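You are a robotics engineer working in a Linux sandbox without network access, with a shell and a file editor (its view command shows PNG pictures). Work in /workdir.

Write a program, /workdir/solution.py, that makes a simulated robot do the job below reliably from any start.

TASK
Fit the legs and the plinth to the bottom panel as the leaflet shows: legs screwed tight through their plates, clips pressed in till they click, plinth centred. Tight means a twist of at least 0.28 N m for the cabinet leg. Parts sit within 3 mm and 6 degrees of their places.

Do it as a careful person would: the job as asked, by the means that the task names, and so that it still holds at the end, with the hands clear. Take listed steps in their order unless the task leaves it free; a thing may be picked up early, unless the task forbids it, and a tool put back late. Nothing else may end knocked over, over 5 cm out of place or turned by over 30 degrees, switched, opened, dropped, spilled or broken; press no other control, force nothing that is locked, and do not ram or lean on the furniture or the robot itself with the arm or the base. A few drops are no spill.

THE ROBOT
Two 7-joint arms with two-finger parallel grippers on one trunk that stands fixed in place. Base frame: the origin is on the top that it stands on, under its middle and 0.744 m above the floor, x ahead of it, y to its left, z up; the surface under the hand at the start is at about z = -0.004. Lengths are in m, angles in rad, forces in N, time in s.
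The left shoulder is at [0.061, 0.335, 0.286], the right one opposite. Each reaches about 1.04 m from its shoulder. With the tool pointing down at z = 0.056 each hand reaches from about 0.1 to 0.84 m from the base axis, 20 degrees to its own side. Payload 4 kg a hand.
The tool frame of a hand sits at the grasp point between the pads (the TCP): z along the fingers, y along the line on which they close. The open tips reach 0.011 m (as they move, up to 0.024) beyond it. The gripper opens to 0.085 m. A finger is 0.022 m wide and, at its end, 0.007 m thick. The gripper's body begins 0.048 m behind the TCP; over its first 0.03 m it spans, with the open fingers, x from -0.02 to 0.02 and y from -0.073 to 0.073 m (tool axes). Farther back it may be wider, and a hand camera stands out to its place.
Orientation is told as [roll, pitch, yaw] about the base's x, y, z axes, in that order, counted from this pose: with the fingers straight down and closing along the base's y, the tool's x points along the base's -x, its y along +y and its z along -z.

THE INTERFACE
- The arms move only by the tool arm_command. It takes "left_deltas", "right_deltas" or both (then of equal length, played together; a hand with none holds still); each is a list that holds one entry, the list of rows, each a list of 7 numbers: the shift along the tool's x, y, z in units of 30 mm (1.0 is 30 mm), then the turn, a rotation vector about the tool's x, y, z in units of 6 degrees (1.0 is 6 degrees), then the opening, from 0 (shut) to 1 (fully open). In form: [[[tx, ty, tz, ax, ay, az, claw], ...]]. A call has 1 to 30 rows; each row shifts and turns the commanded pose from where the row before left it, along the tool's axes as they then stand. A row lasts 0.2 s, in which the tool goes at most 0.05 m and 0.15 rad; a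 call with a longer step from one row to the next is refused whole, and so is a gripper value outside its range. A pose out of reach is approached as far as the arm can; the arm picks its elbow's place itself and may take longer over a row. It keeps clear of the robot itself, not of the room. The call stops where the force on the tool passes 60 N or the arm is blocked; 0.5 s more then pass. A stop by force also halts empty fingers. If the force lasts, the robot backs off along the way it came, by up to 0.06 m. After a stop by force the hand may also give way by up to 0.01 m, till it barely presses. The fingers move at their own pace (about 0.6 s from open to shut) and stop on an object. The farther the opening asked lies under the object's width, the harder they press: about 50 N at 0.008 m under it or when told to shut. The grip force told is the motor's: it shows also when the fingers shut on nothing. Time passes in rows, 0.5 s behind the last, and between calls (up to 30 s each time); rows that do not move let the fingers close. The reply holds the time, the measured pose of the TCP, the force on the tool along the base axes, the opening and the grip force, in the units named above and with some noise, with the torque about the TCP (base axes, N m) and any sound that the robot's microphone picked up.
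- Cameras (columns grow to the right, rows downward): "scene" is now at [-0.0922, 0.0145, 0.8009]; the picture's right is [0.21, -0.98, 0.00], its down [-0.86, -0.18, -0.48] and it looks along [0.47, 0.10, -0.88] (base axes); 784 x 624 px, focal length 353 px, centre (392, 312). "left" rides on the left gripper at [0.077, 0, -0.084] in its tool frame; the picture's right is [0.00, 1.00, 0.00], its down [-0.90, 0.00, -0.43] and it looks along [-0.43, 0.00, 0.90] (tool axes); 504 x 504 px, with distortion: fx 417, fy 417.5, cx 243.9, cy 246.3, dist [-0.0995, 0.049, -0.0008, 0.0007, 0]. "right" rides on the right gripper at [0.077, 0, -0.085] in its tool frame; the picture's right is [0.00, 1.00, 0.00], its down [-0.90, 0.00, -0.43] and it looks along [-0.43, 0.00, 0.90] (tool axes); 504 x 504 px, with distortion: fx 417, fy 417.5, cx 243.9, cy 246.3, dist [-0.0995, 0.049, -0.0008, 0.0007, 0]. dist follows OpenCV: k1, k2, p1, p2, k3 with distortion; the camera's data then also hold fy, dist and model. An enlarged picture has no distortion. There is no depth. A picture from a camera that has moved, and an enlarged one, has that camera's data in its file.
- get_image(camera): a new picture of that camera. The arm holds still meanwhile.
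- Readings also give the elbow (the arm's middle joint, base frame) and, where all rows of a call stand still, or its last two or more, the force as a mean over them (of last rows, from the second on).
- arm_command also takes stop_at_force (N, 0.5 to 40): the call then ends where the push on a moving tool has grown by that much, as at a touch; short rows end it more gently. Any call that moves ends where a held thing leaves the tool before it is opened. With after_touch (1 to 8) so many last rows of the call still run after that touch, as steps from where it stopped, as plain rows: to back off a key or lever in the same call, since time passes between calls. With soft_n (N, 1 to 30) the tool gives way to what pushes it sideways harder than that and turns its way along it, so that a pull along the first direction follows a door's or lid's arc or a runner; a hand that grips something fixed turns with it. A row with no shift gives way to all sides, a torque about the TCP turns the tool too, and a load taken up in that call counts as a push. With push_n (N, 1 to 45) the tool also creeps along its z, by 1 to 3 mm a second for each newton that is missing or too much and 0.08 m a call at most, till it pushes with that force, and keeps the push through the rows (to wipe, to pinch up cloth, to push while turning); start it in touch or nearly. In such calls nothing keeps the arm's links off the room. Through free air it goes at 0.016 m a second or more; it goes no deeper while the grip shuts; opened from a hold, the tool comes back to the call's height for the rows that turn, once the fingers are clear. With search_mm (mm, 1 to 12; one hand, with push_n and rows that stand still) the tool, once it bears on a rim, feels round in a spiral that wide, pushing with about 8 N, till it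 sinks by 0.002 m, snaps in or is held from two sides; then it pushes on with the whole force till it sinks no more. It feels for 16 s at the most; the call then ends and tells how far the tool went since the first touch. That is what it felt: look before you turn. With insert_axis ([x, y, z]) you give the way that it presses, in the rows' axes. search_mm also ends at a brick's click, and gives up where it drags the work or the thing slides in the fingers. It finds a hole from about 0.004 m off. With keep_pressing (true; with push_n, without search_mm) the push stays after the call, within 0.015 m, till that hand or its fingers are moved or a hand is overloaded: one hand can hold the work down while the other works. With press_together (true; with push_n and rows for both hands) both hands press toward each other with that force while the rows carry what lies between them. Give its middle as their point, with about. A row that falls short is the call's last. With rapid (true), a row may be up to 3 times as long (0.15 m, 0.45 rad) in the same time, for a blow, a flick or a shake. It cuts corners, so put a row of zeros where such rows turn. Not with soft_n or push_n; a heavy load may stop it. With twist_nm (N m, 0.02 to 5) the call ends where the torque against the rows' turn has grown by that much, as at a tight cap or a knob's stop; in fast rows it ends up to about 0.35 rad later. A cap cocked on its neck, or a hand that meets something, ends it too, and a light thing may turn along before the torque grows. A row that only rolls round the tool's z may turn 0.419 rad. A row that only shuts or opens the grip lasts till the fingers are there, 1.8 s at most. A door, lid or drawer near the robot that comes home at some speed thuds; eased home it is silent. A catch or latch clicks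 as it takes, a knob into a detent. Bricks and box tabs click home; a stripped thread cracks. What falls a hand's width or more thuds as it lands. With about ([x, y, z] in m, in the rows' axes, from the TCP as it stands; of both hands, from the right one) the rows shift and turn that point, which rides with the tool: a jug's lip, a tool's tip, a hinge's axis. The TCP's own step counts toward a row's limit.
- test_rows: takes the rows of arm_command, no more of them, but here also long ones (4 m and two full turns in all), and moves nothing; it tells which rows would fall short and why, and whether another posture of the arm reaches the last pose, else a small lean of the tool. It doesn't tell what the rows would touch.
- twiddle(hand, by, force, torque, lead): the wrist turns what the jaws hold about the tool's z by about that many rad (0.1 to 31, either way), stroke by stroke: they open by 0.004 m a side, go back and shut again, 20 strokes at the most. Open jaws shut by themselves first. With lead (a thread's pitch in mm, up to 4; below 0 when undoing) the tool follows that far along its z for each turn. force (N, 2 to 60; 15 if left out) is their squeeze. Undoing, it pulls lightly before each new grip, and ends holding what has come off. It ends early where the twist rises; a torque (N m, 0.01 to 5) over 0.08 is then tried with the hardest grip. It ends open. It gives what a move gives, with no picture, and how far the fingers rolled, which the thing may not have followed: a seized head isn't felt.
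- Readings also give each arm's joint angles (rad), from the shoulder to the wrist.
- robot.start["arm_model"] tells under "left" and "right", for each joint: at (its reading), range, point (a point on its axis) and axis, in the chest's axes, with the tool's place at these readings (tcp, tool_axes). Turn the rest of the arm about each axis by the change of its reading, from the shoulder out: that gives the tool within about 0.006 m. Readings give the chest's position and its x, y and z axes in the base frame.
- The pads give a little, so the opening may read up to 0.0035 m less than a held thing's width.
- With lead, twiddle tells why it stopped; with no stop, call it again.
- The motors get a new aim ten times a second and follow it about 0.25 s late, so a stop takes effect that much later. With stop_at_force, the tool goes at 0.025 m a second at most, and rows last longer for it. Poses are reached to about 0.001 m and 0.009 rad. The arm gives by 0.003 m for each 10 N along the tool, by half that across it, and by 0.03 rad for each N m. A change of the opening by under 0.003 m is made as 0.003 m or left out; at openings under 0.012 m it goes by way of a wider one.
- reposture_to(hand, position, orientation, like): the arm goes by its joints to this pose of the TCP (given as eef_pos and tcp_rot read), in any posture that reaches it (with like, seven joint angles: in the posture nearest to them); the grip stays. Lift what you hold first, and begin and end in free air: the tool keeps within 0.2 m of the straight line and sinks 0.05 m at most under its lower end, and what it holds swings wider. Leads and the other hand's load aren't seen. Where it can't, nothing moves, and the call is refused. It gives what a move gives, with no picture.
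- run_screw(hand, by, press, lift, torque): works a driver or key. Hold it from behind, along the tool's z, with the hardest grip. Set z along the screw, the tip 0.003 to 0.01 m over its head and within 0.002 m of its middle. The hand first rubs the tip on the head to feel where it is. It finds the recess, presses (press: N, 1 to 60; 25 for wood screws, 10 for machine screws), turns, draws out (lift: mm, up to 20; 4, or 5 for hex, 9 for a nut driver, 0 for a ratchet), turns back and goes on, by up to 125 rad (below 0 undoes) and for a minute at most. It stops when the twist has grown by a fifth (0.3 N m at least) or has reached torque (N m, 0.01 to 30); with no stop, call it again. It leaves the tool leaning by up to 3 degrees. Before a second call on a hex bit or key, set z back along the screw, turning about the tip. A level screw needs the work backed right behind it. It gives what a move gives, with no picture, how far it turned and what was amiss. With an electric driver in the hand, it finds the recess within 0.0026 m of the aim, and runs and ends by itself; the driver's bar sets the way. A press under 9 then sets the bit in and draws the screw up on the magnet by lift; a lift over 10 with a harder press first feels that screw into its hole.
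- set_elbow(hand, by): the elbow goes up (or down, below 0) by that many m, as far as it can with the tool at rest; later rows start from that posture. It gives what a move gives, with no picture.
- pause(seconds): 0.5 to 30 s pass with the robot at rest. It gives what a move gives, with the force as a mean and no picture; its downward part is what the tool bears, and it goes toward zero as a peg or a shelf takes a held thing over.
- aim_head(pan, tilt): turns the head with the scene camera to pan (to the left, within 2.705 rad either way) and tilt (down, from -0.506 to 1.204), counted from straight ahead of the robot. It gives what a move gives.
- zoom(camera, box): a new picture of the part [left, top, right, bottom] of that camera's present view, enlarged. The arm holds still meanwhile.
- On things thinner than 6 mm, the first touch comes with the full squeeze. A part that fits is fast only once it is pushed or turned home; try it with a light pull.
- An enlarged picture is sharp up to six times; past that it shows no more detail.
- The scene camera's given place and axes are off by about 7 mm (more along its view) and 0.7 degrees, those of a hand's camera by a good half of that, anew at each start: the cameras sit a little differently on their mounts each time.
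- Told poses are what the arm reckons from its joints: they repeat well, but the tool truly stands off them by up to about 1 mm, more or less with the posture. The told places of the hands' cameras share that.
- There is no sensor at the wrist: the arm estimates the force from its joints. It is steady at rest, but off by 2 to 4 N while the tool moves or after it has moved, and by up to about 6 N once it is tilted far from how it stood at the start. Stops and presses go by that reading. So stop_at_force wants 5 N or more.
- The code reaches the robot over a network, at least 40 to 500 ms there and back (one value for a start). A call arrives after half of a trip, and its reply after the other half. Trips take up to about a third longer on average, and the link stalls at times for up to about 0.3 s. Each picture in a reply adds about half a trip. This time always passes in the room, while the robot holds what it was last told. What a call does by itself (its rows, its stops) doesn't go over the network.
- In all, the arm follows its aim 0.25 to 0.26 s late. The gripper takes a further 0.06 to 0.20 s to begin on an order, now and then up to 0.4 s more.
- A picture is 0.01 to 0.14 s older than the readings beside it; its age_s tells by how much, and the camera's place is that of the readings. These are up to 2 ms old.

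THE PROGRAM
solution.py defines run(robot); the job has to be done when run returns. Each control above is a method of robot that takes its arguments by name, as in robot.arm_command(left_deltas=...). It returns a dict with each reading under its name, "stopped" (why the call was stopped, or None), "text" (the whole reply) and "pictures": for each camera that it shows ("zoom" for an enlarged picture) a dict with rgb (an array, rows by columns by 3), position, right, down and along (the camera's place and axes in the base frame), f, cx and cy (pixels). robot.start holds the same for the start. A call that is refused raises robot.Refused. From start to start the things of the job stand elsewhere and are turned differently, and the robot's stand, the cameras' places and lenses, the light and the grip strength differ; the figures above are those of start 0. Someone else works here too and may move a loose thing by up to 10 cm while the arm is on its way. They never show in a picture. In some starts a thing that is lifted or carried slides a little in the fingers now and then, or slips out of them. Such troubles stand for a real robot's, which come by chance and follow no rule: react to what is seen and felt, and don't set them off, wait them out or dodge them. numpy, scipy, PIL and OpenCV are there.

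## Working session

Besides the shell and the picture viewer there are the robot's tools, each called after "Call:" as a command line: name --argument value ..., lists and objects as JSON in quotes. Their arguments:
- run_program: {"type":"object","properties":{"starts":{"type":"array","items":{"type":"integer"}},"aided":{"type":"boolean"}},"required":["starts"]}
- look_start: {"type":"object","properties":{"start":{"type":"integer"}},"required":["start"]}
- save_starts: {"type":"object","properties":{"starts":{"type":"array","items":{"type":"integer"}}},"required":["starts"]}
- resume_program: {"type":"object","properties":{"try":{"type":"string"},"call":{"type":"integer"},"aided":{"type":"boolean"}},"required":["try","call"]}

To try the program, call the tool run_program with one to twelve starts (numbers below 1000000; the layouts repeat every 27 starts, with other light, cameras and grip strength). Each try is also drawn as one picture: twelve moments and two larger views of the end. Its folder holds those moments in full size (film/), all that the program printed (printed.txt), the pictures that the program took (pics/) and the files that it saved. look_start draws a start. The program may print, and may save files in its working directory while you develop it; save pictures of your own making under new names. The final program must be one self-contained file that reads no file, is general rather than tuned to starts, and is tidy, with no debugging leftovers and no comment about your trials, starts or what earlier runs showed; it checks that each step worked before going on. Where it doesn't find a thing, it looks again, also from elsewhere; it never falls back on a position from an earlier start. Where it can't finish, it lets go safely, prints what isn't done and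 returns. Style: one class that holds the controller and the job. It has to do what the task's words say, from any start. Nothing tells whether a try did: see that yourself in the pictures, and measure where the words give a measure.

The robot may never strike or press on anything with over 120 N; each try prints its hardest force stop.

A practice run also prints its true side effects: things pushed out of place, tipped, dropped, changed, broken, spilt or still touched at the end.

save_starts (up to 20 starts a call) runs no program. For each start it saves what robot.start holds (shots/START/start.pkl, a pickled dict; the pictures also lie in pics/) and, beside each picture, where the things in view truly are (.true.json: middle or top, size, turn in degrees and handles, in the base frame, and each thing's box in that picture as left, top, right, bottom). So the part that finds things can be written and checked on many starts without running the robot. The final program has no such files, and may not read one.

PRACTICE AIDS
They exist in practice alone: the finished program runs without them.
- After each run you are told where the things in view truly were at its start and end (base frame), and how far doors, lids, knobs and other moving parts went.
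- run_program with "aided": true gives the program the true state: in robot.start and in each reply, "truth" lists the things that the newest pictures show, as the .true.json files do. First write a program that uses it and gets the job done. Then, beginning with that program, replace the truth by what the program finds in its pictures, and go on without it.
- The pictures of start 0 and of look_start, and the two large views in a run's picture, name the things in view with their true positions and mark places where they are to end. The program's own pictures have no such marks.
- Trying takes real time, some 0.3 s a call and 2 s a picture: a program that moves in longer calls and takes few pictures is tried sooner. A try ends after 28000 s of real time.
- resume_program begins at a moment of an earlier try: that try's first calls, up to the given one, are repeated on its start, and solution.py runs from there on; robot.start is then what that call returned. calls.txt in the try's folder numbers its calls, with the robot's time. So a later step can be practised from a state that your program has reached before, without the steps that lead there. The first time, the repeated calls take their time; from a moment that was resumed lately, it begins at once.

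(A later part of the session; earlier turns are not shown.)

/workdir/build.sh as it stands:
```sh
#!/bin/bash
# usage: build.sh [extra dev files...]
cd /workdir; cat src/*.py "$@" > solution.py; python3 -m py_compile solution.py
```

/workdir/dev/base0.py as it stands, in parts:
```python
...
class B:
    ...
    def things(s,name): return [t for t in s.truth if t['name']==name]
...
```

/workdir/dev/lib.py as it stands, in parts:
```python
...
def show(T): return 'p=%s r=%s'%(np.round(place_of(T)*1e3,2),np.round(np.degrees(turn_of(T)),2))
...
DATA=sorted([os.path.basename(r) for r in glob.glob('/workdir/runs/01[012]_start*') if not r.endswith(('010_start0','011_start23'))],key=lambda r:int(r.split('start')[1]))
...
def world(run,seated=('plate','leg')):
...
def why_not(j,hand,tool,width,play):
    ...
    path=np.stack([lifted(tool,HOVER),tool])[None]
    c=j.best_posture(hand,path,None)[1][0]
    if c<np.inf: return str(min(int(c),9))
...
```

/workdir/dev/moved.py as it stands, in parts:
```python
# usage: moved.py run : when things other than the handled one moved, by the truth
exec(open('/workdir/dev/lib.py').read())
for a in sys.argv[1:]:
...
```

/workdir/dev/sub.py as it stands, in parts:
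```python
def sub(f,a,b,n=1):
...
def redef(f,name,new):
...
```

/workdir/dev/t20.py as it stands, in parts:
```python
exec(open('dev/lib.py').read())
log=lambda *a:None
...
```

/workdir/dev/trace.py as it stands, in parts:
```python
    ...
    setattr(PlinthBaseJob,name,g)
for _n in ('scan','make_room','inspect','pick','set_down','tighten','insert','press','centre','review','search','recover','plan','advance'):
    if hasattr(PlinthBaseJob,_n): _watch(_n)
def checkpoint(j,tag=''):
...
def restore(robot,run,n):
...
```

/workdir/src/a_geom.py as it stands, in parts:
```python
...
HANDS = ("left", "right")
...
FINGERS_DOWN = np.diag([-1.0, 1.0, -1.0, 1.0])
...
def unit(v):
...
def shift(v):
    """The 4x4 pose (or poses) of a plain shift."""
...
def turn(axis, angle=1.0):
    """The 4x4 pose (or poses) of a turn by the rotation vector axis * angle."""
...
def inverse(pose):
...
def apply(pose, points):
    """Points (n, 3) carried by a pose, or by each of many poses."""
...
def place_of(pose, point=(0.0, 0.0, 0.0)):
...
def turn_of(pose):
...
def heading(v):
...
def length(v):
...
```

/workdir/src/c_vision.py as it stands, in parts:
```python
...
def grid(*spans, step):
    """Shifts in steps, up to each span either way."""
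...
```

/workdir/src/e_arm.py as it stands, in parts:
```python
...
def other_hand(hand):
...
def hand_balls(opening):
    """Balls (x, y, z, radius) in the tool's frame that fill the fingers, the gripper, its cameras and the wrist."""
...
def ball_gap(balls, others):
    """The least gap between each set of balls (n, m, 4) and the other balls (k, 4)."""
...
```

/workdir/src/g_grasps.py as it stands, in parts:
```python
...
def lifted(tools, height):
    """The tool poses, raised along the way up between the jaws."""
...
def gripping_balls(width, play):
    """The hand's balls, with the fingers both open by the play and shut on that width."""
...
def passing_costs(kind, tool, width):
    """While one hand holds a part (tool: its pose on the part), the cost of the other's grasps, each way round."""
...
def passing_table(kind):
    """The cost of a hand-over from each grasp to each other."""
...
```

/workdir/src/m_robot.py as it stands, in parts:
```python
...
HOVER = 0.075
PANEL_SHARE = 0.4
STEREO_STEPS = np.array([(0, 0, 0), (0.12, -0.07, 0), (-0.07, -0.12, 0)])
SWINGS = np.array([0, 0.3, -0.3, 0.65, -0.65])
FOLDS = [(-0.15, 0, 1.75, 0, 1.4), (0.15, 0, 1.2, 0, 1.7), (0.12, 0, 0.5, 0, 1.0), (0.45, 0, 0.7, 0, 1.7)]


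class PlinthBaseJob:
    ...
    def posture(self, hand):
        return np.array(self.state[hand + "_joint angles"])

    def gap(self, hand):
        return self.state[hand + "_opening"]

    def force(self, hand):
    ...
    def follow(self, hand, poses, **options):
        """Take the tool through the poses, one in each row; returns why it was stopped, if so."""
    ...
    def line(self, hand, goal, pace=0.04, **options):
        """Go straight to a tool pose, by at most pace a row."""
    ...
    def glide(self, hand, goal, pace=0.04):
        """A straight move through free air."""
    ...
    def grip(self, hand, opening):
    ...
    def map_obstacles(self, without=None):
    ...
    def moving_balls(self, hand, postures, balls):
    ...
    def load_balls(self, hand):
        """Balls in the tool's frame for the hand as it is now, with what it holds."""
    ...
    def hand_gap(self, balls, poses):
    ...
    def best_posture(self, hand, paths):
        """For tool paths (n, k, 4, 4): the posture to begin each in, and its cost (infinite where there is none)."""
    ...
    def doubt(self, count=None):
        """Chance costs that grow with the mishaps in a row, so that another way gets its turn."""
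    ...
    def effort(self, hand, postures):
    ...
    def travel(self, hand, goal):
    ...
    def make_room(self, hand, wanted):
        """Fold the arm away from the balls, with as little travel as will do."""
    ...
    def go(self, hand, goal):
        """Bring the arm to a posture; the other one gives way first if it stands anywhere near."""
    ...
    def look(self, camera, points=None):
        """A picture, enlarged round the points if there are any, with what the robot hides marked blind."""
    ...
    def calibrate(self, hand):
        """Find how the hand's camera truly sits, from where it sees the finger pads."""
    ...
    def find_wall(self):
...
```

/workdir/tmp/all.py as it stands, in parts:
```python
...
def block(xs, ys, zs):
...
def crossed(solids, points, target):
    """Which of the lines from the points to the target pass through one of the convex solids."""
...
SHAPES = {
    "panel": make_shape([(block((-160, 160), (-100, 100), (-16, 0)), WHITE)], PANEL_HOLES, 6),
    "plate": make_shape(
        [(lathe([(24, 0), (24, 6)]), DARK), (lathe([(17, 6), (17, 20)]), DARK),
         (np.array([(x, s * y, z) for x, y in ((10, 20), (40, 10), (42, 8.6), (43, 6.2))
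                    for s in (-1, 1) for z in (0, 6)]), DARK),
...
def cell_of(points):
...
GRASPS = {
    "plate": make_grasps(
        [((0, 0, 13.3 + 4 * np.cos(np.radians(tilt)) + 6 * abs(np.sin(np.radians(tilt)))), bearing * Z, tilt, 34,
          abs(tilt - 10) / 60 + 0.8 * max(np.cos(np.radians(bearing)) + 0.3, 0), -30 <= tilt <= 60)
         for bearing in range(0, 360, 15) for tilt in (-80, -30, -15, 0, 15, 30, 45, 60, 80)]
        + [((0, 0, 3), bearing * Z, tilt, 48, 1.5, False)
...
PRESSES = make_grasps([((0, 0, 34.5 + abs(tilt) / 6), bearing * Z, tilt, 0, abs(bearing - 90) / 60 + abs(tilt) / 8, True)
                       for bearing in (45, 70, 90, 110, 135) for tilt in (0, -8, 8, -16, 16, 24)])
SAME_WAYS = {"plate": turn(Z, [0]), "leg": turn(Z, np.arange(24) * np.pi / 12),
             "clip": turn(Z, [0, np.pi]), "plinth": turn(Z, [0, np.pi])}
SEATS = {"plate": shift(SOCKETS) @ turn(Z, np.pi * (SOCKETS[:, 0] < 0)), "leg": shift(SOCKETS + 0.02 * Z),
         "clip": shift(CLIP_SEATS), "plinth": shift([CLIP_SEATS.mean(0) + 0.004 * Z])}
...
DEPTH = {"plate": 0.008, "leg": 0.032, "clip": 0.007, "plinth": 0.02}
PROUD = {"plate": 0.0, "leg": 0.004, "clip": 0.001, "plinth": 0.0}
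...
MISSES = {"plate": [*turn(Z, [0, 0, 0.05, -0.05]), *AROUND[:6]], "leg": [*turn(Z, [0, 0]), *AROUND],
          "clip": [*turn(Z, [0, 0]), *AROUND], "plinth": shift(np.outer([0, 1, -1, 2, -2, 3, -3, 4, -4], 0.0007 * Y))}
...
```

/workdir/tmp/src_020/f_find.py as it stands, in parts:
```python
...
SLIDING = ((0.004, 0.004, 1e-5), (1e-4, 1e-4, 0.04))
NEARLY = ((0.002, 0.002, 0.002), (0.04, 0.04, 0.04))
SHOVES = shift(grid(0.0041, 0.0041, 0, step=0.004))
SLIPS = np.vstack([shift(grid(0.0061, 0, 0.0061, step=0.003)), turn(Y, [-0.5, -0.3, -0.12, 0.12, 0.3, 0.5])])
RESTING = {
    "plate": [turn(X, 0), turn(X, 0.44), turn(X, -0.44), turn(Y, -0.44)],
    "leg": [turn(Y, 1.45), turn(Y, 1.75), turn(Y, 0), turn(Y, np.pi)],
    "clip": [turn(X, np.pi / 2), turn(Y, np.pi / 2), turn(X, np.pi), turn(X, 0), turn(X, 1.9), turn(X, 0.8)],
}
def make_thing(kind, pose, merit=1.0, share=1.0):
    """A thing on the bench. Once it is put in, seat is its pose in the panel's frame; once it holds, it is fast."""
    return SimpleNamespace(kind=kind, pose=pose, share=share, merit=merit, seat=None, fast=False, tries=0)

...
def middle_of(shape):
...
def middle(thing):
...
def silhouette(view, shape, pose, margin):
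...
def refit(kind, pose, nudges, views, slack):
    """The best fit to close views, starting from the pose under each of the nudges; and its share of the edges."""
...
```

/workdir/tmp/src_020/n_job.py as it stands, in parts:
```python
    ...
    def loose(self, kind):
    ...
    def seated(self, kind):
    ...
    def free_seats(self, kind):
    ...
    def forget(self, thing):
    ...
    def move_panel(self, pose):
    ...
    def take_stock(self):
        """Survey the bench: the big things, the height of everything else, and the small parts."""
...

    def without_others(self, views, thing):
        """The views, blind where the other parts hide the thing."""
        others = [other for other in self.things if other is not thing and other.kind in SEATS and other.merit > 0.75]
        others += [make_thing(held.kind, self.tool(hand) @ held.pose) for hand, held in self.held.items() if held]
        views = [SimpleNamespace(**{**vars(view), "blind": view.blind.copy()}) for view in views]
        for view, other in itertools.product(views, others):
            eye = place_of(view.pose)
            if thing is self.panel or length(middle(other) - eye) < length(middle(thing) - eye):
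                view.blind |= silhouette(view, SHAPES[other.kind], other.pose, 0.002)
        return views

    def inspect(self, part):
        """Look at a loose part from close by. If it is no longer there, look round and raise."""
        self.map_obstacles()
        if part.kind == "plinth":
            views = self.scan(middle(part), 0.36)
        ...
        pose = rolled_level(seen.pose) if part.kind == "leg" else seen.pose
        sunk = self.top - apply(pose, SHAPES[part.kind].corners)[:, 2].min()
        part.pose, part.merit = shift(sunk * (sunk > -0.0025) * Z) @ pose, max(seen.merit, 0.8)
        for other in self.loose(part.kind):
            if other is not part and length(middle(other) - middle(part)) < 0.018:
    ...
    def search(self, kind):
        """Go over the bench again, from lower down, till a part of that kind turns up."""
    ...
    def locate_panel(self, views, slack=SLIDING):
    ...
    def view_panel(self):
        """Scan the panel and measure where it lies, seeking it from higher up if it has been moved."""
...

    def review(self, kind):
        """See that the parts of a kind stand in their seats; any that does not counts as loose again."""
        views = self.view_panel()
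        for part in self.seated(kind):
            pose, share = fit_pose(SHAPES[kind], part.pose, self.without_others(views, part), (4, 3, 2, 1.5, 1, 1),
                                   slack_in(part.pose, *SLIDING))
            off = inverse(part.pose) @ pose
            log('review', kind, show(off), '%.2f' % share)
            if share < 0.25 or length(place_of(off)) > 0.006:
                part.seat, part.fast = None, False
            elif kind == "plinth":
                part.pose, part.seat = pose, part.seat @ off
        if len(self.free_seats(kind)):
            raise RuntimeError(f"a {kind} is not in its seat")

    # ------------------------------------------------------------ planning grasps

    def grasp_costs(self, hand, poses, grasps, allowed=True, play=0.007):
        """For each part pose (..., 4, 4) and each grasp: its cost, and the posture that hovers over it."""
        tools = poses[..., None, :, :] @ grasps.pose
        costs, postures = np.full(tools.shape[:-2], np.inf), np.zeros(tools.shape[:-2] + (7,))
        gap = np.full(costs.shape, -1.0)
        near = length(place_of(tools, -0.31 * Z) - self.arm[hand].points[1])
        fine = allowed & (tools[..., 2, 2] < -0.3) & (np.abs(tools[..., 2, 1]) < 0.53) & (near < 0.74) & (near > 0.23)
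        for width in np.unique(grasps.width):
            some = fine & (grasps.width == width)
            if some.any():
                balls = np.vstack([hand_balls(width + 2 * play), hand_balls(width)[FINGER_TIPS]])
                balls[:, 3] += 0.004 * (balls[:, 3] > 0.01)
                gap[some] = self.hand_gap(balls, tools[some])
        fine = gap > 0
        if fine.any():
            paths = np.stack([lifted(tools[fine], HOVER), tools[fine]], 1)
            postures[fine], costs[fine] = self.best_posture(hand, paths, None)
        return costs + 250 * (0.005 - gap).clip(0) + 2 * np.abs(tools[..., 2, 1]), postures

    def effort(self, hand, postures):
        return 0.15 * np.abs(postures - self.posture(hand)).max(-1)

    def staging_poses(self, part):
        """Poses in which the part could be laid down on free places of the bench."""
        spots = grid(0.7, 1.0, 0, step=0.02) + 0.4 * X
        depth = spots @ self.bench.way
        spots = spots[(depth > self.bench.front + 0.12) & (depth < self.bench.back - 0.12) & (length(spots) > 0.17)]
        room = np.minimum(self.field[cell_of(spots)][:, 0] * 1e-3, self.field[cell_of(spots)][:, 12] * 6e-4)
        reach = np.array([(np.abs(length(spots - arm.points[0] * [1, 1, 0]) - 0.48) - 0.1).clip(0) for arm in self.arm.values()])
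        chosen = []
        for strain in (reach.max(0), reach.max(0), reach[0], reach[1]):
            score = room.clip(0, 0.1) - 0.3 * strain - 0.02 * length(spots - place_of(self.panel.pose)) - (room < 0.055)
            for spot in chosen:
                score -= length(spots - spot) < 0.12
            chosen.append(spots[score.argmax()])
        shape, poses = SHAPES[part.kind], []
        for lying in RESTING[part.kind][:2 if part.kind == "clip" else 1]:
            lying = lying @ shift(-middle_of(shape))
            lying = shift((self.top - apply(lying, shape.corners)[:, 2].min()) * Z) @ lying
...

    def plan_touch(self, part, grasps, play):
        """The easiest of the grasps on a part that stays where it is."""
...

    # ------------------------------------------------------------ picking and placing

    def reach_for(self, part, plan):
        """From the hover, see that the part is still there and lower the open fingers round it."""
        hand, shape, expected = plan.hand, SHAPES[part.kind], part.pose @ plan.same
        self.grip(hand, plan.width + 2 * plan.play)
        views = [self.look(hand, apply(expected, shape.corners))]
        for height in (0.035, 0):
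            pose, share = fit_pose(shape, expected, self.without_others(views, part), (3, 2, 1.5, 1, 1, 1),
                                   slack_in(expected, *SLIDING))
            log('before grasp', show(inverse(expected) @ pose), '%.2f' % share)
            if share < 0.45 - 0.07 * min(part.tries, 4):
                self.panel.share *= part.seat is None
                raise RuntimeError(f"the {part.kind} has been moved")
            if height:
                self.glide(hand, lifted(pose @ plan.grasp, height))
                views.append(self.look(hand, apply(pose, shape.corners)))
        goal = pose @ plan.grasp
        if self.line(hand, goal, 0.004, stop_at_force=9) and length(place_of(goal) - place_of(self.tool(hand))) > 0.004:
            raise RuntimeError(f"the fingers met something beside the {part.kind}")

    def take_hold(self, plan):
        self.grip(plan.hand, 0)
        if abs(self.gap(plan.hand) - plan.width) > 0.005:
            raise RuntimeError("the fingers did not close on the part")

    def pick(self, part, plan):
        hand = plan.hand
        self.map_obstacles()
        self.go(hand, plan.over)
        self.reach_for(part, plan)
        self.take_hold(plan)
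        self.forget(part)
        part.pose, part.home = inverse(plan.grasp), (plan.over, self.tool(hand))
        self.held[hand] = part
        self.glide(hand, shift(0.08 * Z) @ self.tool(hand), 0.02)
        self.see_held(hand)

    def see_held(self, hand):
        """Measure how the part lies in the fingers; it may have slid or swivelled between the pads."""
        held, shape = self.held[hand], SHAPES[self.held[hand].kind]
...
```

```bash
cd /workdir && cat > tmp/ed.py <<'EOF'
exec(open('/workdir/dev/sub.py').read())
J='n_job.py'
s=open('src/'+J).read()
a=s.index('    # ------------------------------------------------------------ planning grasps')
b=s.index('    def plan_touch(')
c=s.index('    # ------------------------------------------------------------ picking and placing')
head,mid=s[:a],s[b:c]
plan='''    # ------------------------------------------------------------ planning grasps

    def grasp_costs(self, hand, poses, grasps, allowed=True, play=0.007, margin=0.004):
        """For each part pose (..., 4, 4) and each grasp: its cost, and the posture that hovers over it."""
        tools = poses[..., None, :, :] @ grasps.pose
        costs, postures = np.full(tools.shape[:-2], np.inf), np.zeros(tools.shape[:-2] + (7,))
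        gap = np.full(costs.shape, -1.0)
        near = length(place_of(tools, -0.31 * Z) - self.arm[hand].points[1])
        fine = allowed & (tools[..., 2, 2] < -0.3) & (np.abs(tools[..., 2, 1]) < 0.53) & (near < 0.74) & (near > 0.23)
        for width in np.unique(grasps.width):
            some = fine & (grasps.width == width)
            if some.any():
                balls = gripping_balls(width, play)
                balls[:, 3] += margin * (balls[:, 3] > 0.01)
                gap[some] = self.hand_gap(balls, tools[some])
        fine = gap > 0
        if fine.any():
            postures[fine], costs[fine] = self.best_posture(hand, np.stack([lifted(tools[fine], HOVER), tools[fine]], 1))
        return costs + 250 * (0.005 - gap).clip(0) + 2 * np.abs(tools[..., 2, 1]), postures

    def grasp_table(self, kind, poses, allowed, play):
        """Costs and postures by pose, hand, way round and grasp."""
        tables = [self.grasp_costs(hand, poses[:, None] @ SAME_WAYS[kind], GRASPS[kind], allowed, play) for hand in HANDS]
        return [np.stack(table, 1) for table in zip(*tables)]

    def bench_spots(self, step):
        """Places on the bench before the robot, well inside its edges."""
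        spots = grid(0.7, 1.0, 0, step=step) + 0.4 * X
        depth = spots @ self.bench.way
        return spots[(depth > self.bench.front + 0.14) & (depth < self.bench.back - 0.12) & (length(spots) > 0.17)]

    def staging_poses(self, part):
        """Poses in which the part could be laid down on free places of the bench."""
        if part.kind == "plinth":
            return part.home[None]
        spots = self.bench_spots(0.02)
        room = np.minimum(self.field[cell_of(spots)][:, 0] * 1e-3, self.field[cell_of(spots)][:, 12] * 6e-4)
        reach = np.array([(np.abs(length(spots - arm.points[0] * [1, 1, 0]) - 0.48) - 0.1).clip(0) for arm in self.arm.values()])
        chosen = []
        for strain in (reach.max(0), reach.max(0), reach[0], reach[1]):
            score = room.clip(0, 0.1) - 0.3 * strain - 0.02 * length(spots - place_of(self.panel.pose)) - (room < 0.055)
            for spot in chosen:
                score -= length(spots - spot) < 0.12
            chosen.append(spots[score.argmax()])
        shape = SHAPES[part.kind]
        lying = RESTING[part.kind][0] @ shift(-middle_of(shape))
        lying = shift((self.top - apply(lying, shape.corners)[:, 2].min()) * Z) @ lying
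        return np.array([shift(spot) @ turn(Z, yaw) @ lying for spot in chosen for yaw in np.arange(12) * np.pi / 6])

    def seating_costs(self, kind):
        """By hand and grasp, the cost of putting a part straight into a free seat."""
        return self.grasp_table(kind, self.panel.pose @ self.free_seats(kind), GRASPS[kind].final, 0.003)[0].min((0, 2))

    def look_ahead(self, part):
        """What it costs to seat the part, with new grips on the way: from each hand's grasps, and from where it may be laid."""
        stages, grasps, held = self.staging_poses(part), GRASPS[part.kind], self.seating_costs(part.kind)
        handling = self.grasp_table(part.kind, stages, True, 0.007)[0].min(2)
        for _ in range(3):
            laid = (handling + held + grasps.cost).min((1, 2)) + 4
            passed = (passing_table(part.kind) + (held + grasps.cost)[::-1, None]).min(2)
            held = np.minimum(np.minimum(held, passed), (handling + laid[:, None, None]).min(0))
        return SimpleNamespace(held=held, stages=stages, laid=laid)

    def plan_pick(self, part):
        self.map_obstacles(part)
        grasps, part.home, part.ahead = GRASPS[part.kind], part.pose, None
        plays = (0.007, 0.0025)
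        costs, over = map(np.vstack, zip(*(self.grasp_table(part.kind, part.pose[None], True, play) for play in plays)))
        costs += grasps.cost + np.stack([self.effort(hand, over[:, h]) for h, hand in enumerate(HANDS)], 1)
        costs[1] += 1
        totals = costs + self.seating_costs(part.kind)[:, None]
        if totals.min() > 5:
            part.ahead = self.look_ahead(part)
            totals = costs + part.ahead.held[:, None]
        if totals.min() == np.inf:
            raise RuntimeError(f"no way to take the {part.kind} to a seat")
        p, h, i, g = best = np.unravel_index(totals.argmin(), totals.shape)
        log('pick plan', HANDS[h], '%.1f of %.1f' % (costs[best], totals[best]), show(grasps.pose[g] @ FINGERS_DOWN))
        return SimpleNamespace(hand=HANDS[h], grasp=grasps.pose[g], width=grasps.width[g], final=grasps.final[g],
                               same=SAME_WAYS[part.kind][i], play=plays[p], over=over[best])

    def plan_placing(self, hand, poses, extra):
        """Of the poses, each with its extra cost, the one that the held part is best brought to."""
        held, ways = self.held[hand], SAME_WAYS[self.held[hand].kind]
        grasp = SimpleNamespace(pose=inverse(held.pose)[None], width=np.array([self.gap(hand)]))
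        costs, over = self.grasp_costs(hand, poses[:, None] @ ways, grasp, True, 0.003, 0.001)
        costs = (costs + self.effort(hand, over))[..., 0] + np.reshape(extra, (-1, 1))
        k, i = np.unravel_index(costs.argmin(), costs.shape)
        return SimpleNamespace(cost=costs[k, i], hand=hand, goal=poses[k] @ ways[i], over=over[k, i, 0], grasp=grasp.pose[0])

    def plan_meeting(self, giver, grasp, width):
        """The postures in which the hands best meet in the air, for the other to take the held part by that grasp."""
        held, taker = self.held[giver], other_hand(giver)
        given, shoulders = inverse(held.pose), [self.arm[hand].points[0] * [1, 1, 0] for hand in (giver, taker)]
        across = unit(given[:3, 2] - grasp[:3, 2])
        aside = unit(np.cross(across, given[:3, 2] + 0.01 * given[:3, 0]))
        level = np.eye(4)
        level[:3, :3] = across, aside, np.cross(across, aside)
        spots = self.bench_spots(0.08)
        spots = spots[np.argsort(length(spots - 0.38 * X))[:20]]
        spots = np.vstack([spots + (self.top + height) * Z for height in (0.14, 0.22, 0.32)])
        yaw, pitch, roll = block((0, 0.6, -0.6), (0, 0.5, -0.5), (0, 0.6, -0.6, 1.2, -1.2)).T
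        turns = turn(Z, heading(shoulders[1] - shoulders[0]) + yaw) @ turn(Y, pitch) @ turn(X, roll) @ level
        poses = (shift(spots)[:, None] @ turns @ shift(-place_of(grasp))).reshape(-1, 4, 4)
        costs, postures = 3 * poses[:, 2, 3], []
        stops = shift(np.outer([0, HOVER], -Z))
        for hand, path, balls in ((giver, given @ stops, self.load_balls(giver)), (taker, grasp @ stops[::-1], hand_balls(0.085))):
            over, cost = self.best_posture(hand, poses[:, None] @ path)
            costs += cost + self.effort(hand, over) + np.where(self.hand_gap(balls, poses @ path[0]) > 0.035, 0, np.inf)
            postures.append(over)
        for k in np.argsort(costs)[:min(np.isfinite(costs).sum(), 30)]:
            ours = self.moving_balls(giver, postures[0][k][None], self.load_balls(giver))
            theirs = self.moving_balls(taker, postures[1][k][None], gripping_balls(width, 0.007))
            if ball_gap(ours, theirs[0])[0] > 0.024:
                return SimpleNamespace(cost=costs[k], hand=taker, grasp=grasp, width=width, offer=postures[0][k], over=postures[1][k])
        return None

    def plan_passing(self, giver, limit):
        """The best hand-over of the held part, if there is one that costs less than the limit."""
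        held, grasps = self.held[giver], GRASPS[self.held[giver].kind]
        costs = (passing_costs(held.kind, inverse(held.pose), self.gap(giver)) + grasps.cost + self.doubt()
                 + held.ahead.held[HANDS.index(other_hand(giver))])
        takers, options = SAME_WAYS[held.kind][:, None] @ grasps.pose, []
        while costs.min() < limit and len(options) < 2:
            i, g = np.unravel_index(costs.argmin(), costs.shape)
            plan = self.plan_meeting(giver, takers[i, g], grasps.width[g])
            if plan:
                plan.cost, plan.final = plan.cost + costs[i, g], grasps.final[g]
                options.append(plan)
            costs[(takers[..., :3, :3] * takers[i, g, :3, :3]).sum((2, 3)) > 2.6] = np.inf
        return min(options, key=lambda option: option.cost, default=None)

'''
rest='''    # ------------------------------------------------------------ picking and placing

    def look_at(self, hand, kind, pose):
        """A close view of a part from a hand's camera."""
        corners = apply(pose, SHAPES[kind].corners)
        return self.look(hand, np.vstack(corners + 0.006 * np.vstack([np.eye(3), -np.eye(3)])[:, None]))

    def reach_for(self, part, plan):
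        """From the hover, see that the part is still there and lower the open fingers round it."""
        hand, pose, views = plan.hand, part.pose @ plan.same, []
        self.grip(hand, plan.width + 2 * plan.play)
        for height in (0.035, 0):
            views += self.without_others([self.look_at(hand, part.kind, pose)], part)
            pose, share = refit(part.kind, pose, SHOVES, views, SLIDING)
            log('before grasp', show(inverse(part.pose @ plan.same) @ pose), '%.2f' % share)
            if share < 0.3 - 0.03 * min(self.mishaps, 4):
                self.panel.share *= part.seat is None
                raise RuntimeError(f"the {part.kind} has been moved")
            if height:
                self.glide(hand, lifted(pose @ plan.grasp, height))
        goal = pose @ plan.grasp
        if self.line(hand, goal, 0.004, stop_at_force=9) and length(place_of(goal) - place_of(self.tool(hand))) > 0.004:
            raise RuntimeError(f"the fingers met something beside the {part.kind}")

    def take_hold(self, plan):
        self.grip(plan.hand, 0)
        if abs(self.gap(plan.hand) - plan.width) > 0.005:
            raise RuntimeError("the fingers did not close on the part")

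    def pick(self, kind):
        """Pick up a loose part of the kind, by a grasp from which it can be brought to a seat."""
        if not self.loose(kind):
            self.search(kind)
        part = max(self.loose(kind), key=lambda part: min(part.merit, 0.8) - 0.1 * part.tries
                   - 0.05 * length(middle(part) - middle(self.panel)))
        part.tries = max(part.tries, 0) + 1
        self.inspect(part)
        if part.seat is not None:
            return
        plan = self.plan_pick(part)
        self.map_obstacles()
        self.go(plan.hand, plan.over)
        self.reach_for(part, plan)
        self.take_hold(plan)
        self.forget(part)
        skin, up = apply(part.pose, SHAPES[kind].skin), 0.08 * Z
        part.pose, part.final, part.share = inverse(plan.grasp), plan.final, 1.0
        self.held[plan.hand] = part
        for leg in self.seated("leg"):
            away = min((skin - middle(leg)) * [1, 1, 0], key=length)
            if length(away) < 0.024:
                self.glide(plan.hand, shift(0.01 * unit(away) + 0.012 * Z) @ self.tool(plan.hand), 0.005)
        self.glide(plan.hand, shift(up) @ self.tool(plan.hand), 0.02)

    def see_held(self, hand):
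        """Measure how the part lies in the fingers; it may have slid or swivelled between the pads."""
        held, tool = self.held[hand], self.tool(hand)
        if self.gap(hand) < 0.004:
            raise RuntimeError(f"the {held.kind} has slipped out")
        part = make_thing(held.kind, tool @ held.pose)
        views = self.without_others([self.look_at(hand, held.kind, part.pose)], part)
        pose, share = refit(held.kind, part.pose, tool @ SLIPS @ inverse(tool), views, NEARLY)
        if share < min(0.7, held.share - 0.04):
            wide = refit(held.kind, part.pose, tool @ SLIDES @ inverse(tool), views, NEARLY)
            pose, share = wide if wide[1] > share + 0.03 else (pose, share)
        log('in hand', show(inverse(part.pose) @ pose), '%.2f' % share)
        held.pose, held.share = inverse(tool) @ pose if share > HELD_SHARE else held.pose, share

    def arrive(self, hand, posture):
        """Carry the held part to a posture and see that it still lies in the fingers as it did."""
        before = self.held[hand].pose
        self.go(hand, posture)
        self.see_held(hand)
        slide = self.held[hand].pose @ inverse(before)
        if length(place_of(slide)) > 0.003 or length(turn_of(slide)) > 0.07:
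            raise RuntimeError(f"the {self.held[hand].kind} has slid in the fingers")

    def insert(self, plan):
        """Lower the held part into its seat. Where it meets the rim, lift it and try a little aside."""
        hand, held, seat = plan.hand, self.held[plan.hand], inverse(self.panel.pose) @ plan.goal
        self.arrive(hand, plan.over)
        if held.kind == "plinth":
            self.glide(hand, shift(0.03 * self.panel.pose[:3, 1] + 0.03 * Z) @ self.tool(hand))
        self.locate_panel([self.look(hand)])
        clicks, over = self.clicks, shift((DEPTH[held.kind] + 0.005) * Z)
        for miss in MISSES[held.kind]:
            goal = self.panel.pose @ seat @ miss @ inverse(held.pose)
            if held.kind == "plinth":
                self.glide(hand, shift((self.tool(hand) - goal)[2, 3] * Z) @ goal)
            self.glide(hand, over @ goal, 0.015)
            self.glide(hand, over @ goal)
            bias = self.force(hand)[2]
            self.line(hand, shift((PROUD[held.kind] - 0.003) * Z) @ goal, 0.0015, stop_at_force=7)
            log('SHORT', (place_of(self.tool(hand)) - place_of(goal)) * 1e3)
            self.see_held(hand)
            off = inverse(self.panel.pose @ seat) @ self.tool(hand) @ held.pose
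            log('off', show(off))
            if off[2, 3] < PROUD[held.kind] + 0.33 * DEPTH[held.kind] and off[2, 2] > np.cos(0.08):
                if held.kind == "clip" and self.clicks == clicks:
                    self.push_home(hand, bias + 24)
                self.release(hand)
                held.seat, held.tries = shift(PROUD[held.kind] * Z) @ seat, 0
                held.fast = held.kind == "clip" and self.clicks > clicks
                self.move_panel(self.panel.pose)
                return
            self.glide(hand, shift((over[2, 3] - off[2, 3]) * Z) @ self.tool(hand), 0.01)
            self.see_held(hand)
        held.final, self.panel.share = held.kind == "plinth", 0
        raise RuntimeError(f"the {held.kind} does not go in")

    def set_down(self, plan):
        self.arrive(plan.hand, plan.over)
        goal = plan.goal @ inverse(self.held[plan.hand].pose)
        self.glide(plan.hand, shift(0.03 * Z) @ goal, 0.015)
        self.line(plan.hand, shift(-0.002 * Z) @ goal, 0.003, stop_at_force=6)
        self.release(plan.hand)

    def hand_over(self, plan):
        """Pass the held part, in the air, to the other hand."""
        taker, giver = plan.hand, other_hand(plan.hand)
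        self.grip(taker, plan.width + 0.014)
        self.arrive(giver, plan.offer)
        if not self.travel(taker, plan.over):
            raise RuntimeError(f"no clear way for the {taker} arm")
        self.see_held(giver)
        held, back = self.held[giver], shift(-HOVER * Z)
        goal = self.tool(giver) @ held.pose @ plan.grasp
        self.glide(taker, goal @ shift(-0.035 * Z))
        try:
            self.line(taker, goal, 0.004, stop_at_force=7)
            log('short of the part', show(inverse(goal) @ self.tool(taker)))
            if length(place_of(goal) - place_of(self.tool(taker))) > 0.004:
                raise RuntimeError("the hands did not meet")
            self.take_hold(plan)
        except RuntimeError:
            self.grip(taker, plan.width + 0.014)
            self.glide(taker, self.tool(taker) @ back, 0.02)
            raise
        self.grip(giver, self.gap(giver) + 0.012)
        held.pose, held.final, held.share = inverse(self.tool(taker)) @ self.tool(giver) @ held.pose, plan.final, 1.0
        self.held = {giver: None, taker: held}
        self.glide(giver, self.tool(giver) @ back, 0.02)

    def release(self, hand):
        self.grip(hand, self.gap(hand) + 0.007)
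        held, self.held[hand] = self.held[hand], None
        if held:
            held.pose = self.tool(hand) @ held.pose
            self.things.append(held)
        self.glide(hand, lifted(self.tool(hand), HOVER), 0.02)

    def deliver(self, hand):
        """Take the held part one move nearer to a seat: into it, on to the bench or into the other hand."""
        held = self.held[hand]
        self.see_held(hand)
        self.map_obstacles()
        unseen = 20 * (held.share < HELD_SHARE)
        seating = self.plan_placing(hand, self.panel.pose @ self.free_seats(held.kind), unseen if held.final else np.inf)
        if seating.cost < 5:
            return self.insert(seating)
        held.ahead = held.ahead or self.look_ahead(held)
        laying = self.plan_placing(hand, held.ahead.stages, held.ahead.laid.clip(0, 50) + 50 * (held.kind == "plinth"))
        passing = self.plan_passing(hand, min(seating.cost, laying.cost) - unseen)
        log('deliver', seating.cost, laying.cost, passing and passing.cost)
        if passing:
            return self.hand_over(passing)
        if min(seating.cost, laying.cost) == np.inf:
            raise RuntimeError(f"no way on with the {held.kind}")
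        return self.insert(seating) if seating.cost < laying.cost else self.set_down(laying)

    # ------------------------------------------------------------ making fast

    def tighten(self, leg):
        """Screw the leg in, stroke by stroke, while the other hand keeps the panel from turning."""
        stroke, hold = self.plan_tightening(leg)
        hand = stroke.hand
        self.make_room(hold.hand, np.vstack(self.moving_balls(hand, stroke.over[None], self.load_balls(hand))))
        self.go(hand, stroke.over)
        if not self.travel(hold.hand, hold.over):
            raise RuntimeError(f"no clear way for the {hold.hand} arm")
        self.reach_for(hold.part, hold)
        self.take_hold(hold)
        self.reach_for(leg, stroke)
        start, stops = self.tool(hand), 0

        def rolled():
            return -turn_of(self.tool(hand) @ inverse(start))[2]

        def arc(tool, first, last, pace, lead):
            angles = np.linspace(first, last, int(abs(last - first) / pace) + 2)[1:]
            return tool @ inverse(stroke.grasp) @ shift(np.outer(angles, -lead * Z)) @ turn(Z, -angles) @ stroke.grasp

        while stops < (2 if leg.turned > THREAD_TURN - 1.5 else 4):
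            if leg.turned > THREAD_TURN + 12:
                leg.turned = THREAD_TURN
                raise RuntimeError("the leg does not get tight")
            self.follow(hand, arc(start, rolled(), -stroke.arc, 0.14, 0))
            self.take_hold(stroke)
            pace = 0.025 if stops else 0.05 if leg.turned + 2 * stroke.arc > THREAD_TURN - 1.5 else 0.14
            before = rolled()
            stopped = self.follow(hand, arc(self.tool(hand), 0, stroke.arc - before, pace, 0.0006), twist_nm=TIGHT)
            leg.turned += rolled() - before
            stops = (stops + 1 if rolled() - before < 0.5 else 1) if stopped else 0
            log('stroke', leg.turned, stops, (place_of(self.tool(hand)) - place_of(start)) * 1e3, self.force(hand), self.force(hold.hand))
            if stopped and "torque" not in stopped:
                raise RuntimeError(stopped)
            self.grip(hand, stroke.width + 2 * stroke.play)
        leg.seat, leg.fast = shift(-PROUD["leg"] * Z) @ leg.seat, True
        self.follow(hand, arc(start, rolled(), 0, 0.14, 0))
        self.glide(hand, lifted(self.tool(hand), HOVER))
        self.release(hold.hand)
        self.locate_panel([self.look(hand), self.look(hold.hand)])

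    def push_home(self, hand, force):
        """Press straight down, harder and harder, till there is a click or the force is reached."""
        clicks = self.clicks
        for _ in range(8):
            if self.clicks == clicks and self.force(hand)[2] < force:
                self.follow(hand, shift(np.outer([-0.001, -0.002], Z)) @ self.tool(hand))

    def press(self, clip):
        """Press the clip home with the tips of the shut fingers. One that bears the full force twice is home already."""
        plan = self.plan_touch(clip, PRESSES, 0)
        hand, clicks = plan.hand, self.clicks
        self.go(hand, plan.over)
        self.reach_for(clip, plan)
        bias = self.force(hand)[2]
        self.line(hand, shift(-0.007 * Z) @ self.tool(hand), 0.0015, stop_at_force=6)
        if self.clicks == clicks:
            self.push_home(hand, bias + 42)
        clip.pressed += self.force(hand)[2] > bias + 35
        clip.fast = self.clicks > clicks or clip.pressed > 1
        self.glide(hand, shift(HOVER * Z) @ self.tool(hand), 0.02)
        if not clip.fast:
            self.reviewed.discard("clip")
            raise RuntimeError("the clip did not click")

    def centre(self, plinth):
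        """Slide the plinth along in its clips, unless it is centred."""
        plinth.fast = abs(plinth.seat[0, 3]) < min(0.0007 + 0.0003 * plinth.tries, 0.0025)
        if plinth.fast:
            return
        plan = self.plan_touch(plinth, GRASPS["plinth"], 0.005)
        self.go(plan.hand, plan.over)
        self.reach_for(plinth, plan)
        self.reviewed.discard("plinth")
        self.take_hold(plan)
        along = shift(-plinth.seat[0, 3] * self.panel.pose[:3, 0])
        self.glide(plan.hand, shift(0.003 * Z) @ along @ self.tool(plan.hand), 0.002)
        plinth.seat = shift(-plinth.seat[0, 3] * X) @ plinth.seat
        self.line(plan.hand, shift(-0.006 * Z) @ self.tool(plan.hand), 0.0015, stop_at_force=7)
        self.release(plan.hand)

    # ------------------------------------------------------------ the whole job

    def begin(self):
        if self.bench is None:
            for hand in HANDS:
                self.calibrate(hand)
            self.find_wall()
        for hand in HANDS:
            self.glide(hand, shift(max(0.36 - self.tool(hand)[2, 3], 0) * Z) @ self.tool(hand))
        self.take_stock()
        self.view_panel()
        self.reviewed.add("panel")

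    def undone(self):
        """The kinds of parts, in the leaflet's order, that are not all fast yet."""
        return [kind for kind, seats in SEATS.items() if sum(part.fast for part in self.seated(kind)) < len(seats)]

    def advance(self, kind):
        """Do the next thing that the leaflet's step for that kind still needs."""
        if "panel" not in self.reviewed:
            self.begin()
        elif any(self.held.values()):
            self.deliver("left" if self.held["left"] else "right")
        elif len(self.free_seats(kind)):
            self.pick(kind)
        elif kind not in self.reviewed:
            self.review(kind)
        else:
            part = min((part for part in self.seated(kind) if not part.fast), key=lambda part: part.tries)
            part.tries += 1
            if kind == "plate":
                part.fast = True
            else:
                {"leg": self.tighten, "clip": self.press, "plinth": self.centre}[kind](part)

    def recover(self):
        """After a mishap: note what has slipped out, lift the hands, and find the panel if it is in doubt."""
        for hand, held in self.held.items():
            low = self.tool(hand)[2, 3] < self.top + 0.11
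            if held:
                self.grip(hand, 0)
            if held and self.gap(hand) < 0.004:
                held.pose, held.tries, self.held[hand] = self.tool(hand) @ held.pose, -9, None
                held.pose = shift((self.top + 0.015 - middle(held)[2]) * Z) @ held.pose
                self.things.append(held)
            if low and self.held[hand]:
                self.glide(hand, shift(0.05 * Z) @ self.tool(hand), 0.02)
            elif low:
                self.release(hand)
        if "panel" in self.reviewed and self.panel.share < PANEL_SHARE:
            self.view_panel()

    def stand_clear(self):
        """Lay down what is still held and take both hands away from the work."""
        self.map_obstacles()
        for hand in HANDS:
            if self.held[hand]:
                plan = self.plan_placing(hand, self.staging_poses(self.held[hand]), 0)
                if plan.cost < np.inf:
                    self.travel(hand, plan.over)
                self.line(hand, shift((self.top - self.tool(hand)[2, 3]) * Z) @ self.tool(hand), 0.004, stop_at_force=6)
                self.release(hand)
            self.make_room(hand, np.array([[*middle(self.panel), 0.08]]))

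    def work(self):
        most, idle, troubled = 0, 0, False
        while self.undone() and idle < 30:
            try:
                if troubled:
                    self.recover()
                checkpoint(self, self.undone()[0])
                troubled = False
                self.advance(self.undone()[0])
            except RuntimeError as error:
                print(f"Trying again: {error}")
                self.mishaps, troubled = self.mishaps + 1, True
            done = sum(1 + thing.fast for thing in self.things if thing.seat is not None)
            most, idle, self.mishaps = (done, 0, 0) if done > most else (most, idle + 1, self.mishaps)
        try:
            self.recover()
            self.stand_clear()
        except RuntimeError as error:
            print(f"The hands could not be cleared: {error}")
        print("Not done: " + ", ".join(self.undone()) if self.undone() else "All parts are fitted.")
'''
mid=mid.replace("self.best_posture(hand, paths, None)","self.best_posture(hand, paths)")
open('src/'+J,'w').write(head+plan+mid+rest)
sub(J,"""        sunk = self.top - apply(pose, SHAPES[part.kind].corners)[:, 2].min()
        part.pose, part.merit = shift(sunk * (sunk > -0.0025) * Z) @ pose, max(seen.merit, 0.8)
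""","""        sunk = self.top - 0.002 - apply(pose, SHAPES[part.kind].corners)[:, 2].min()
        part.pose, part.merit = shift(max(sunk, 0) * Z) @ pose, max(seen.merit, 0.8)
        for seat in np.vstack(shift(PROUD[part.kind] * Z) @ self.free_seats(part.kind)[:, None] @ SAME_WAYS[part.kind]):
            off = inverse(self.panel.pose @ seat) @ pose
            if length(place_of(off)) < 0.004 and length(turn_of(off)) < 0.15:
                part.seat, part.pose = seat, self.panel.pose @ seat
""")
redef(J,'review','''
    def review(self, kind):
        """See that the parts of a kind stand in their seats; any that does not counts as loose again."""
        views = self.view_panel()
        for part in self.seated(kind):
            pose, share = refit(kind, part.pose, SHOVES, self.without_others(views, part), SLIDING)
            off = inverse(part.pose) @ pose
            log('review', kind, show(off), '%.2f' % share)
            if not part.fast and (share < 0.25 or length(place_of(off)[int(kind == "plinth"):]) > 0.005):
                part.seat = None
            elif kind == "plinth":
                part.pose, part.seat = pose, part.seat @ off
        if len(self.free_seats(kind)):
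            raise RuntimeError(f"a {kind} is not in its seat")
        self.reviewed.add(kind)
''')
redef(J,'without_others','''
    def without_others(self, views, thing):
        """The views, blind where the other parts hide the thing."""
        others = [other for other in self.things if other.kind in SEATS and other.merit > 0.75]
        others += [make_thing(held.kind, self.tool(hand) @ held.pose) for hand, held in self.held.items() if held]
        views = [SimpleNamespace(**{**vars(view), "blind": view.blind.copy()}) for view in views]
        edge = apply(thing.pose, SHAPES[thing.kind].edge[::3])
        for view, other in itertools.product(views, others):
            to_other, shape = inverse(other.pose), SHAPES[other.kind]
            if (length(middle(other) - middle(thing)) > 0.001
                    and crossed(shape.solids, apply(to_other, edge), place_of(to_other @ view.pose)).any()
                    and (thing.kind not in ("leg", "plinth") or middle(other)[2] > middle(thing)[2] - 0.015)):
                view.blind |= silhouette(view, shape, other.pose, 0.002)
        return views
''')
sub('f_find.py',"fast=False, tries=0)","fast=False, tries=0, turned=0.0, pressed=0)")
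sub('f_find.py',"RESTING = {","SLIDES = np.vstack(shift(grid(0.0101, 0, 0.0101, step=0.005))[:, None] @ turn(Y, [-0.25, 0, 0.25]))\nRESTING = {")
sub('m_robot.py',"PANEL_SHARE = 0.4\n","PANEL_SHARE = 0.4\nHELD_SHARE = 0.35\nTHREAD_TURN = 19.0\nTIGHT = 0.48\n")
sub('/workdir/dev/trace.py',"'recover','plan','advance')","'recover','plan_pick','advance','deliver','hand_over','stand_clear')")
sub('/workdir/dev/lib.py',"j.best_posture(hand,path,None)","j.best_posture(hand,path)")
EOF
python3 tmp/ed.py && ./build.sh dev/trace.py dev/full.py
cat > dev/t13.py <<'EOF'
# offline planning of given kinds: t13.py kinds layouts...
exec(open('dev/lib.py').read())
LINE=[]
log=lambda *a:LINE.append(' '.join(map(str,a)))
kinds=sys.argv[1].split(','); K=list(SEATS)
for run in DATA:
    if (len(sys.argv)>2 and run.split('start')[1] not in sys.argv[2:]): continue
    j=world(run,K[:K.index(kinds[0])]); line=run[9:]; t=time.time(); j.see_held=lambda h:None
    def setq(h,q): j.state[h+'_joint angles']=list(q)
    def put(pl,tag):
        global line; p=j.held[pl.hand]; j.held[pl.hand]=None; p.pose=pl.goal; j.things.append(p); setq(pl.hand,pl.over); line+='%s%.1f'%(tag,pl.cost)
        if tag=='=': p.seat=inverse(j.panel.pose)@pl.goal; line+='/%.0f'%np.degrees(np.arccos(-(pl.goal@pl.grasp)[2,2]))
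    def ho(pl):
        global line; g=other_hand(pl.hand); p=j.held[g]; j.held={g:None,pl.hand:p}; p.pose=inverse(pl.grasp); p.final=pl.final; j.state[pl.hand+'_opening']=pl.width; setq(g,pl.offer); setq(pl.hand,pl.over); line+='H%.1f'%pl.cost
    j.insert=lambda pl:put(pl,'='); j.set_down=lambda pl:put(pl,'_'); j.hand_over=ho
    for kind in kinds:
        line+=' |'
        parts=sorted(j.loose(kind),key=lambda p:-p.merit)[:len(SEATS[kind])]; fails=0
        while parts and fails<len(parts):
            p=parts.pop(0); line+=' '
            for k in range(8):
                if p.seat is not None: break
                if any(j.held.values()):
                    try: j.deliver('left' if j.held['left'] else 'right'); continue
                    except RuntimeError as e: line+=str(e); j.held=dict.fromkeys(HANDS); break
                try: pl=j.plan_pick(p)
                except RuntimeError: line+='NONE%s'%np.round(middle(p)[:2],2); parts.append(p); fails+=1; break
                line+='%s%s'%(pl.hand[0],LINE[-1].split()[3]); fails=0; j.forget(p); j.held[pl.hand]=p; p.pose=inverse(pl.grasp); p.final=pl.final; p.share=1; j.state[pl.hand+'_opening']=pl.width; setq(pl.hand,pl.over)
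        for p,s in zip(parts,j.free_seats(kind)): p.seat=s
        j.move_panel(j.panel.pose)
        for p in j.seated(kind):
            try:
                if kind=='leg': s,h=j.plan_tightening(p); line+=' T%s/%s%.1f/%.0f'%(LINE[-1].split()[1],s.hand[0],s.arc,np.degrees(turn_of(s.grasp@FINGERS_DOWN)[1]))
                if kind=='clip': s=j.plan_touch(p,PRESSES,0); line+=' P%.1f'%s.cost
            except RuntimeError: line+=' NOFAST'
    print(line,round(time.time()-t),flush=True)
EOF
export OMP_NUM_THREADS=1 OPENBLAS_NUM_THREADS=1; (python3 dev/t13.py clip,plinth 0 2 4 5 9 10 12 14 15 > tmp/o1 2>&1 &  python3 dev/t13.py clip,plinth 16 18 19 20 21 22 23 24 > tmp/o2 2>&1; wait); cat tmp/o1 tmp/o2
```

```text
0 | l0.8H5.7=0.1/0 l1.9H5.6=0.4/10 P0.2 P0.2 | r0.1=0.1/0 6
2 | l0.4H5.5=0.1/0 r1.4=0.3/40 P0.1 P0.2 | r0.2=0.1/0 3
4 | l0.5H6.1=0.4/30 l3.6H6.7=0.3/10 P2.6 P1.4 | r0.8=0.2/30 4
5 | NONE[0.28 0.62] NONE[0.46 0.7 ] NOFAST NOFAST | l1.8=1.5/45 1
9 | l0.5H6.2=0.2/0 r0.8H6.6=0.2/0 P0.2 P0.2 | l0.0=0.0/0 5
10 | l0.9H5.6=0.2/0 l1.7=0.7/40 P0.2 P0.2 | r0.1=0.1/0 2
12 | l1.1=1.2/50 r0.5=0.2/0 P0.2 P0.2 | l0.2=0.1/0 1
14 | NONE[0.59 0.32] NONE[0.83 0.51] P1.1 P0.2 | l0.5=0.3/15 2
15 | l1.5H5.7=0.3/0 l1.5H6.0=0.2/10 P0.2 P0.2 | r0.1=0.1/0 4
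16 | r0.9H5.6=0.2/0 P0.2 | l0.2=0.2/0 4
18 | l1.1H5.6=0.2/0 l1.8H5.7=0.2/0 P0.2 P0.2 | r0.0=0.1/0 4
19 | r0.6H5.6=0.2/0 NONE[0.4  0.26] P0.1 P0.1 | r0.1=0.1/0 3
20 | l0.6_5.2r0.9=0.5/50 l0.6_5.2l0.8=0.9/50 P1.8 P0.1 | l0.2=0.3/0 2
21 | l1.4=1.1/60 NONE[0.42 1.05] P0.9 P0.2 | l0.3=0.1/0 1
22 | l0.7H6.0=0.2/30 l0.5H6.0=0.2/10 P0.5 P1.6 | l0.5=0.1/15 4
23 | l0.7H5.8=0.1/10 l2.3=0.8/40 P0.2 P0.2 | l0.2=0.1/0 2
24 | l0.6H6.2=0.4/30 l1.2H6.8=0.4/10 P3.1 P1.6 | r0.8=0.2/30 4
```

```bash
cd /workdir && for r in runs/020_start*; do echo $r $(grep "CHECKPOINT.*clip" $r/trace.txt | head -3) $(grep -c REFUSED $r/trace.txt); done
cat > dev/res.py <<'EOF'
def run(robot):
    run,n=open('/workdir/tmp/resume.txt').read().split()
    j=restore(robot,run,int(n))
    for a,b in dict(mishaps=0,reviewed={'panel','plate','leg'},random=np.random.default_rng(0)).items(): vars(j).setdefault(a,b)
    for p in j.things+[h for h in j.held.values() if h]:
        for a,b in vars(make_thing(p.kind,p.pose)).items(): vars(p).setdefault(a,b)
    j.work(); checkpoint(j,'end')
EOF
echo 020_start9 $(grep "CHECKPOINT.*clip" runs/020_start9/trace.txt | head -1 | cut -d' ' -f2) > tmp/resume.txt; cat tmp/resume.txt; ./build.sh dev/trace.py dev/res.py
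```

```text
runs/020_start12 CHECKPOINT 624 clip CHECKPOINT 645 clip CHECKPOINT 672 clip 0
runs/020_start2 CHECKPOINT 908 clip CHECKPOINT 930 clip CHECKPOINT 944 clip 10
runs/020_start23 CHECKPOINT 662 clip CHECKPOINT 690 clip CHECKPOINT 698 clip 0
runs/020_start9 CHECKPOINT 731 clip CHECKPOINT 754 clip CHECKPOINT 778 clip 7
020_start9 731
```

Call:
resume_program --try "020_start9" --call 731 --aided true

```text
start 9: the program ran to its end; ended at 1909 s after 383 calls; force stops 0; side effects: none; picture: runs/022_start9/film.png
truly, at the start (base frame, m): bottom panel middle [0.298, -0.099, 0.007], turned 90.0 degrees; leg plate middle [0.459, 0.153, 0.013], turned 176.0 degrees; leg plate middle [0.41, 0.342, 0.013], turned -176.0 degrees; leg plate middle [0.06, 0.194, 0.013], turned 49.0 degrees; leg plate middle [0.565, 0.168, 0.013], turned 55.0 degrees; plinth board middle [0.448, -0.049, 0.043], turned -89.0 degrees; cabinet leg middle [0.256, -0.529, 0.016], turned -127.0 degrees; cabinet leg middle [0.196, -0.367, 0.054], turned 115.0 degrees; cabinet leg middle [0.441, -0.435, 0.016], turned 58.0 degrees; cabinet leg middle [0.411, -0.353, 0.016], turned 172.0 degrees; plinth clip middle [0.144, 0.062, 0.008], turned -172.0 degrees; plinth clip middle [0.113, -0.114, 0.008], turned -103.0 degrees; leg holder middle [0.277, -0.384, 0.019], turned -91.0 degrees; plinth rest middle [0.448, -0.049, 0.012], turned -89.0 degrees; leaflet middle [0.602, -0.353, 0.131], turned -87.0 degrees; bush plate middle [0.331, -0.724, 0.005], turned -87.0 degrees
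truly, at the end (base frame, m): bottom panel middle [0.296, -0.1, 0.007], turned 87.0 degrees; leg plate middle [0.339, -0.224, 0.021], turned -93.0 degrees; leg plate middle [0.351, 0.02, 0.021], turned 87.0 degrees; leg plate middle [0.251, 0.024, 0.021], turned 87.0 degrees; leg plate middle [0.24, -0.219, 0.021], turned -93.0 degrees; plinth board middle [0.383, -0.104, 0.058], turned -92.0 degrees; cabinet leg middle [0.351, 0.01, 0.051], turned 170.0 degrees; cabinet leg middle [0.241, -0.209, 0.051], turned 82.0 degrees; cabinet leg middle [0.34, -0.214, 0.051], turned 95.0 degrees; cabinet leg middle [0.251, 0.015, 0.051], turned 136.0 degrees; plinth clip middle [0.386, -0.054, 0.025], turned -92.0 degrees; plinth clip middle [0.381, -0.154, 0.023], turned -92.0 degrees; plinth rest middle [0.447, -0.049, 0.012], turned -89.0 degrees; leg holder middle [0.277, -0.384, 0.019], turned -91.0 degrees; plate holder middle [0.295, 0.201, 0.006], turned -87.0 degrees
Trying again: no clear way for the right arm
Trying again: the clip did not click
Trying again: the clip did not click
Trying again: the clip did not click
Trying again: the clip did not click
Trying again: the clip did not click
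Trying again: the clip did not click
Trying again: the clip did not click
Trying again: the clip did not click
All parts are fitted.
```

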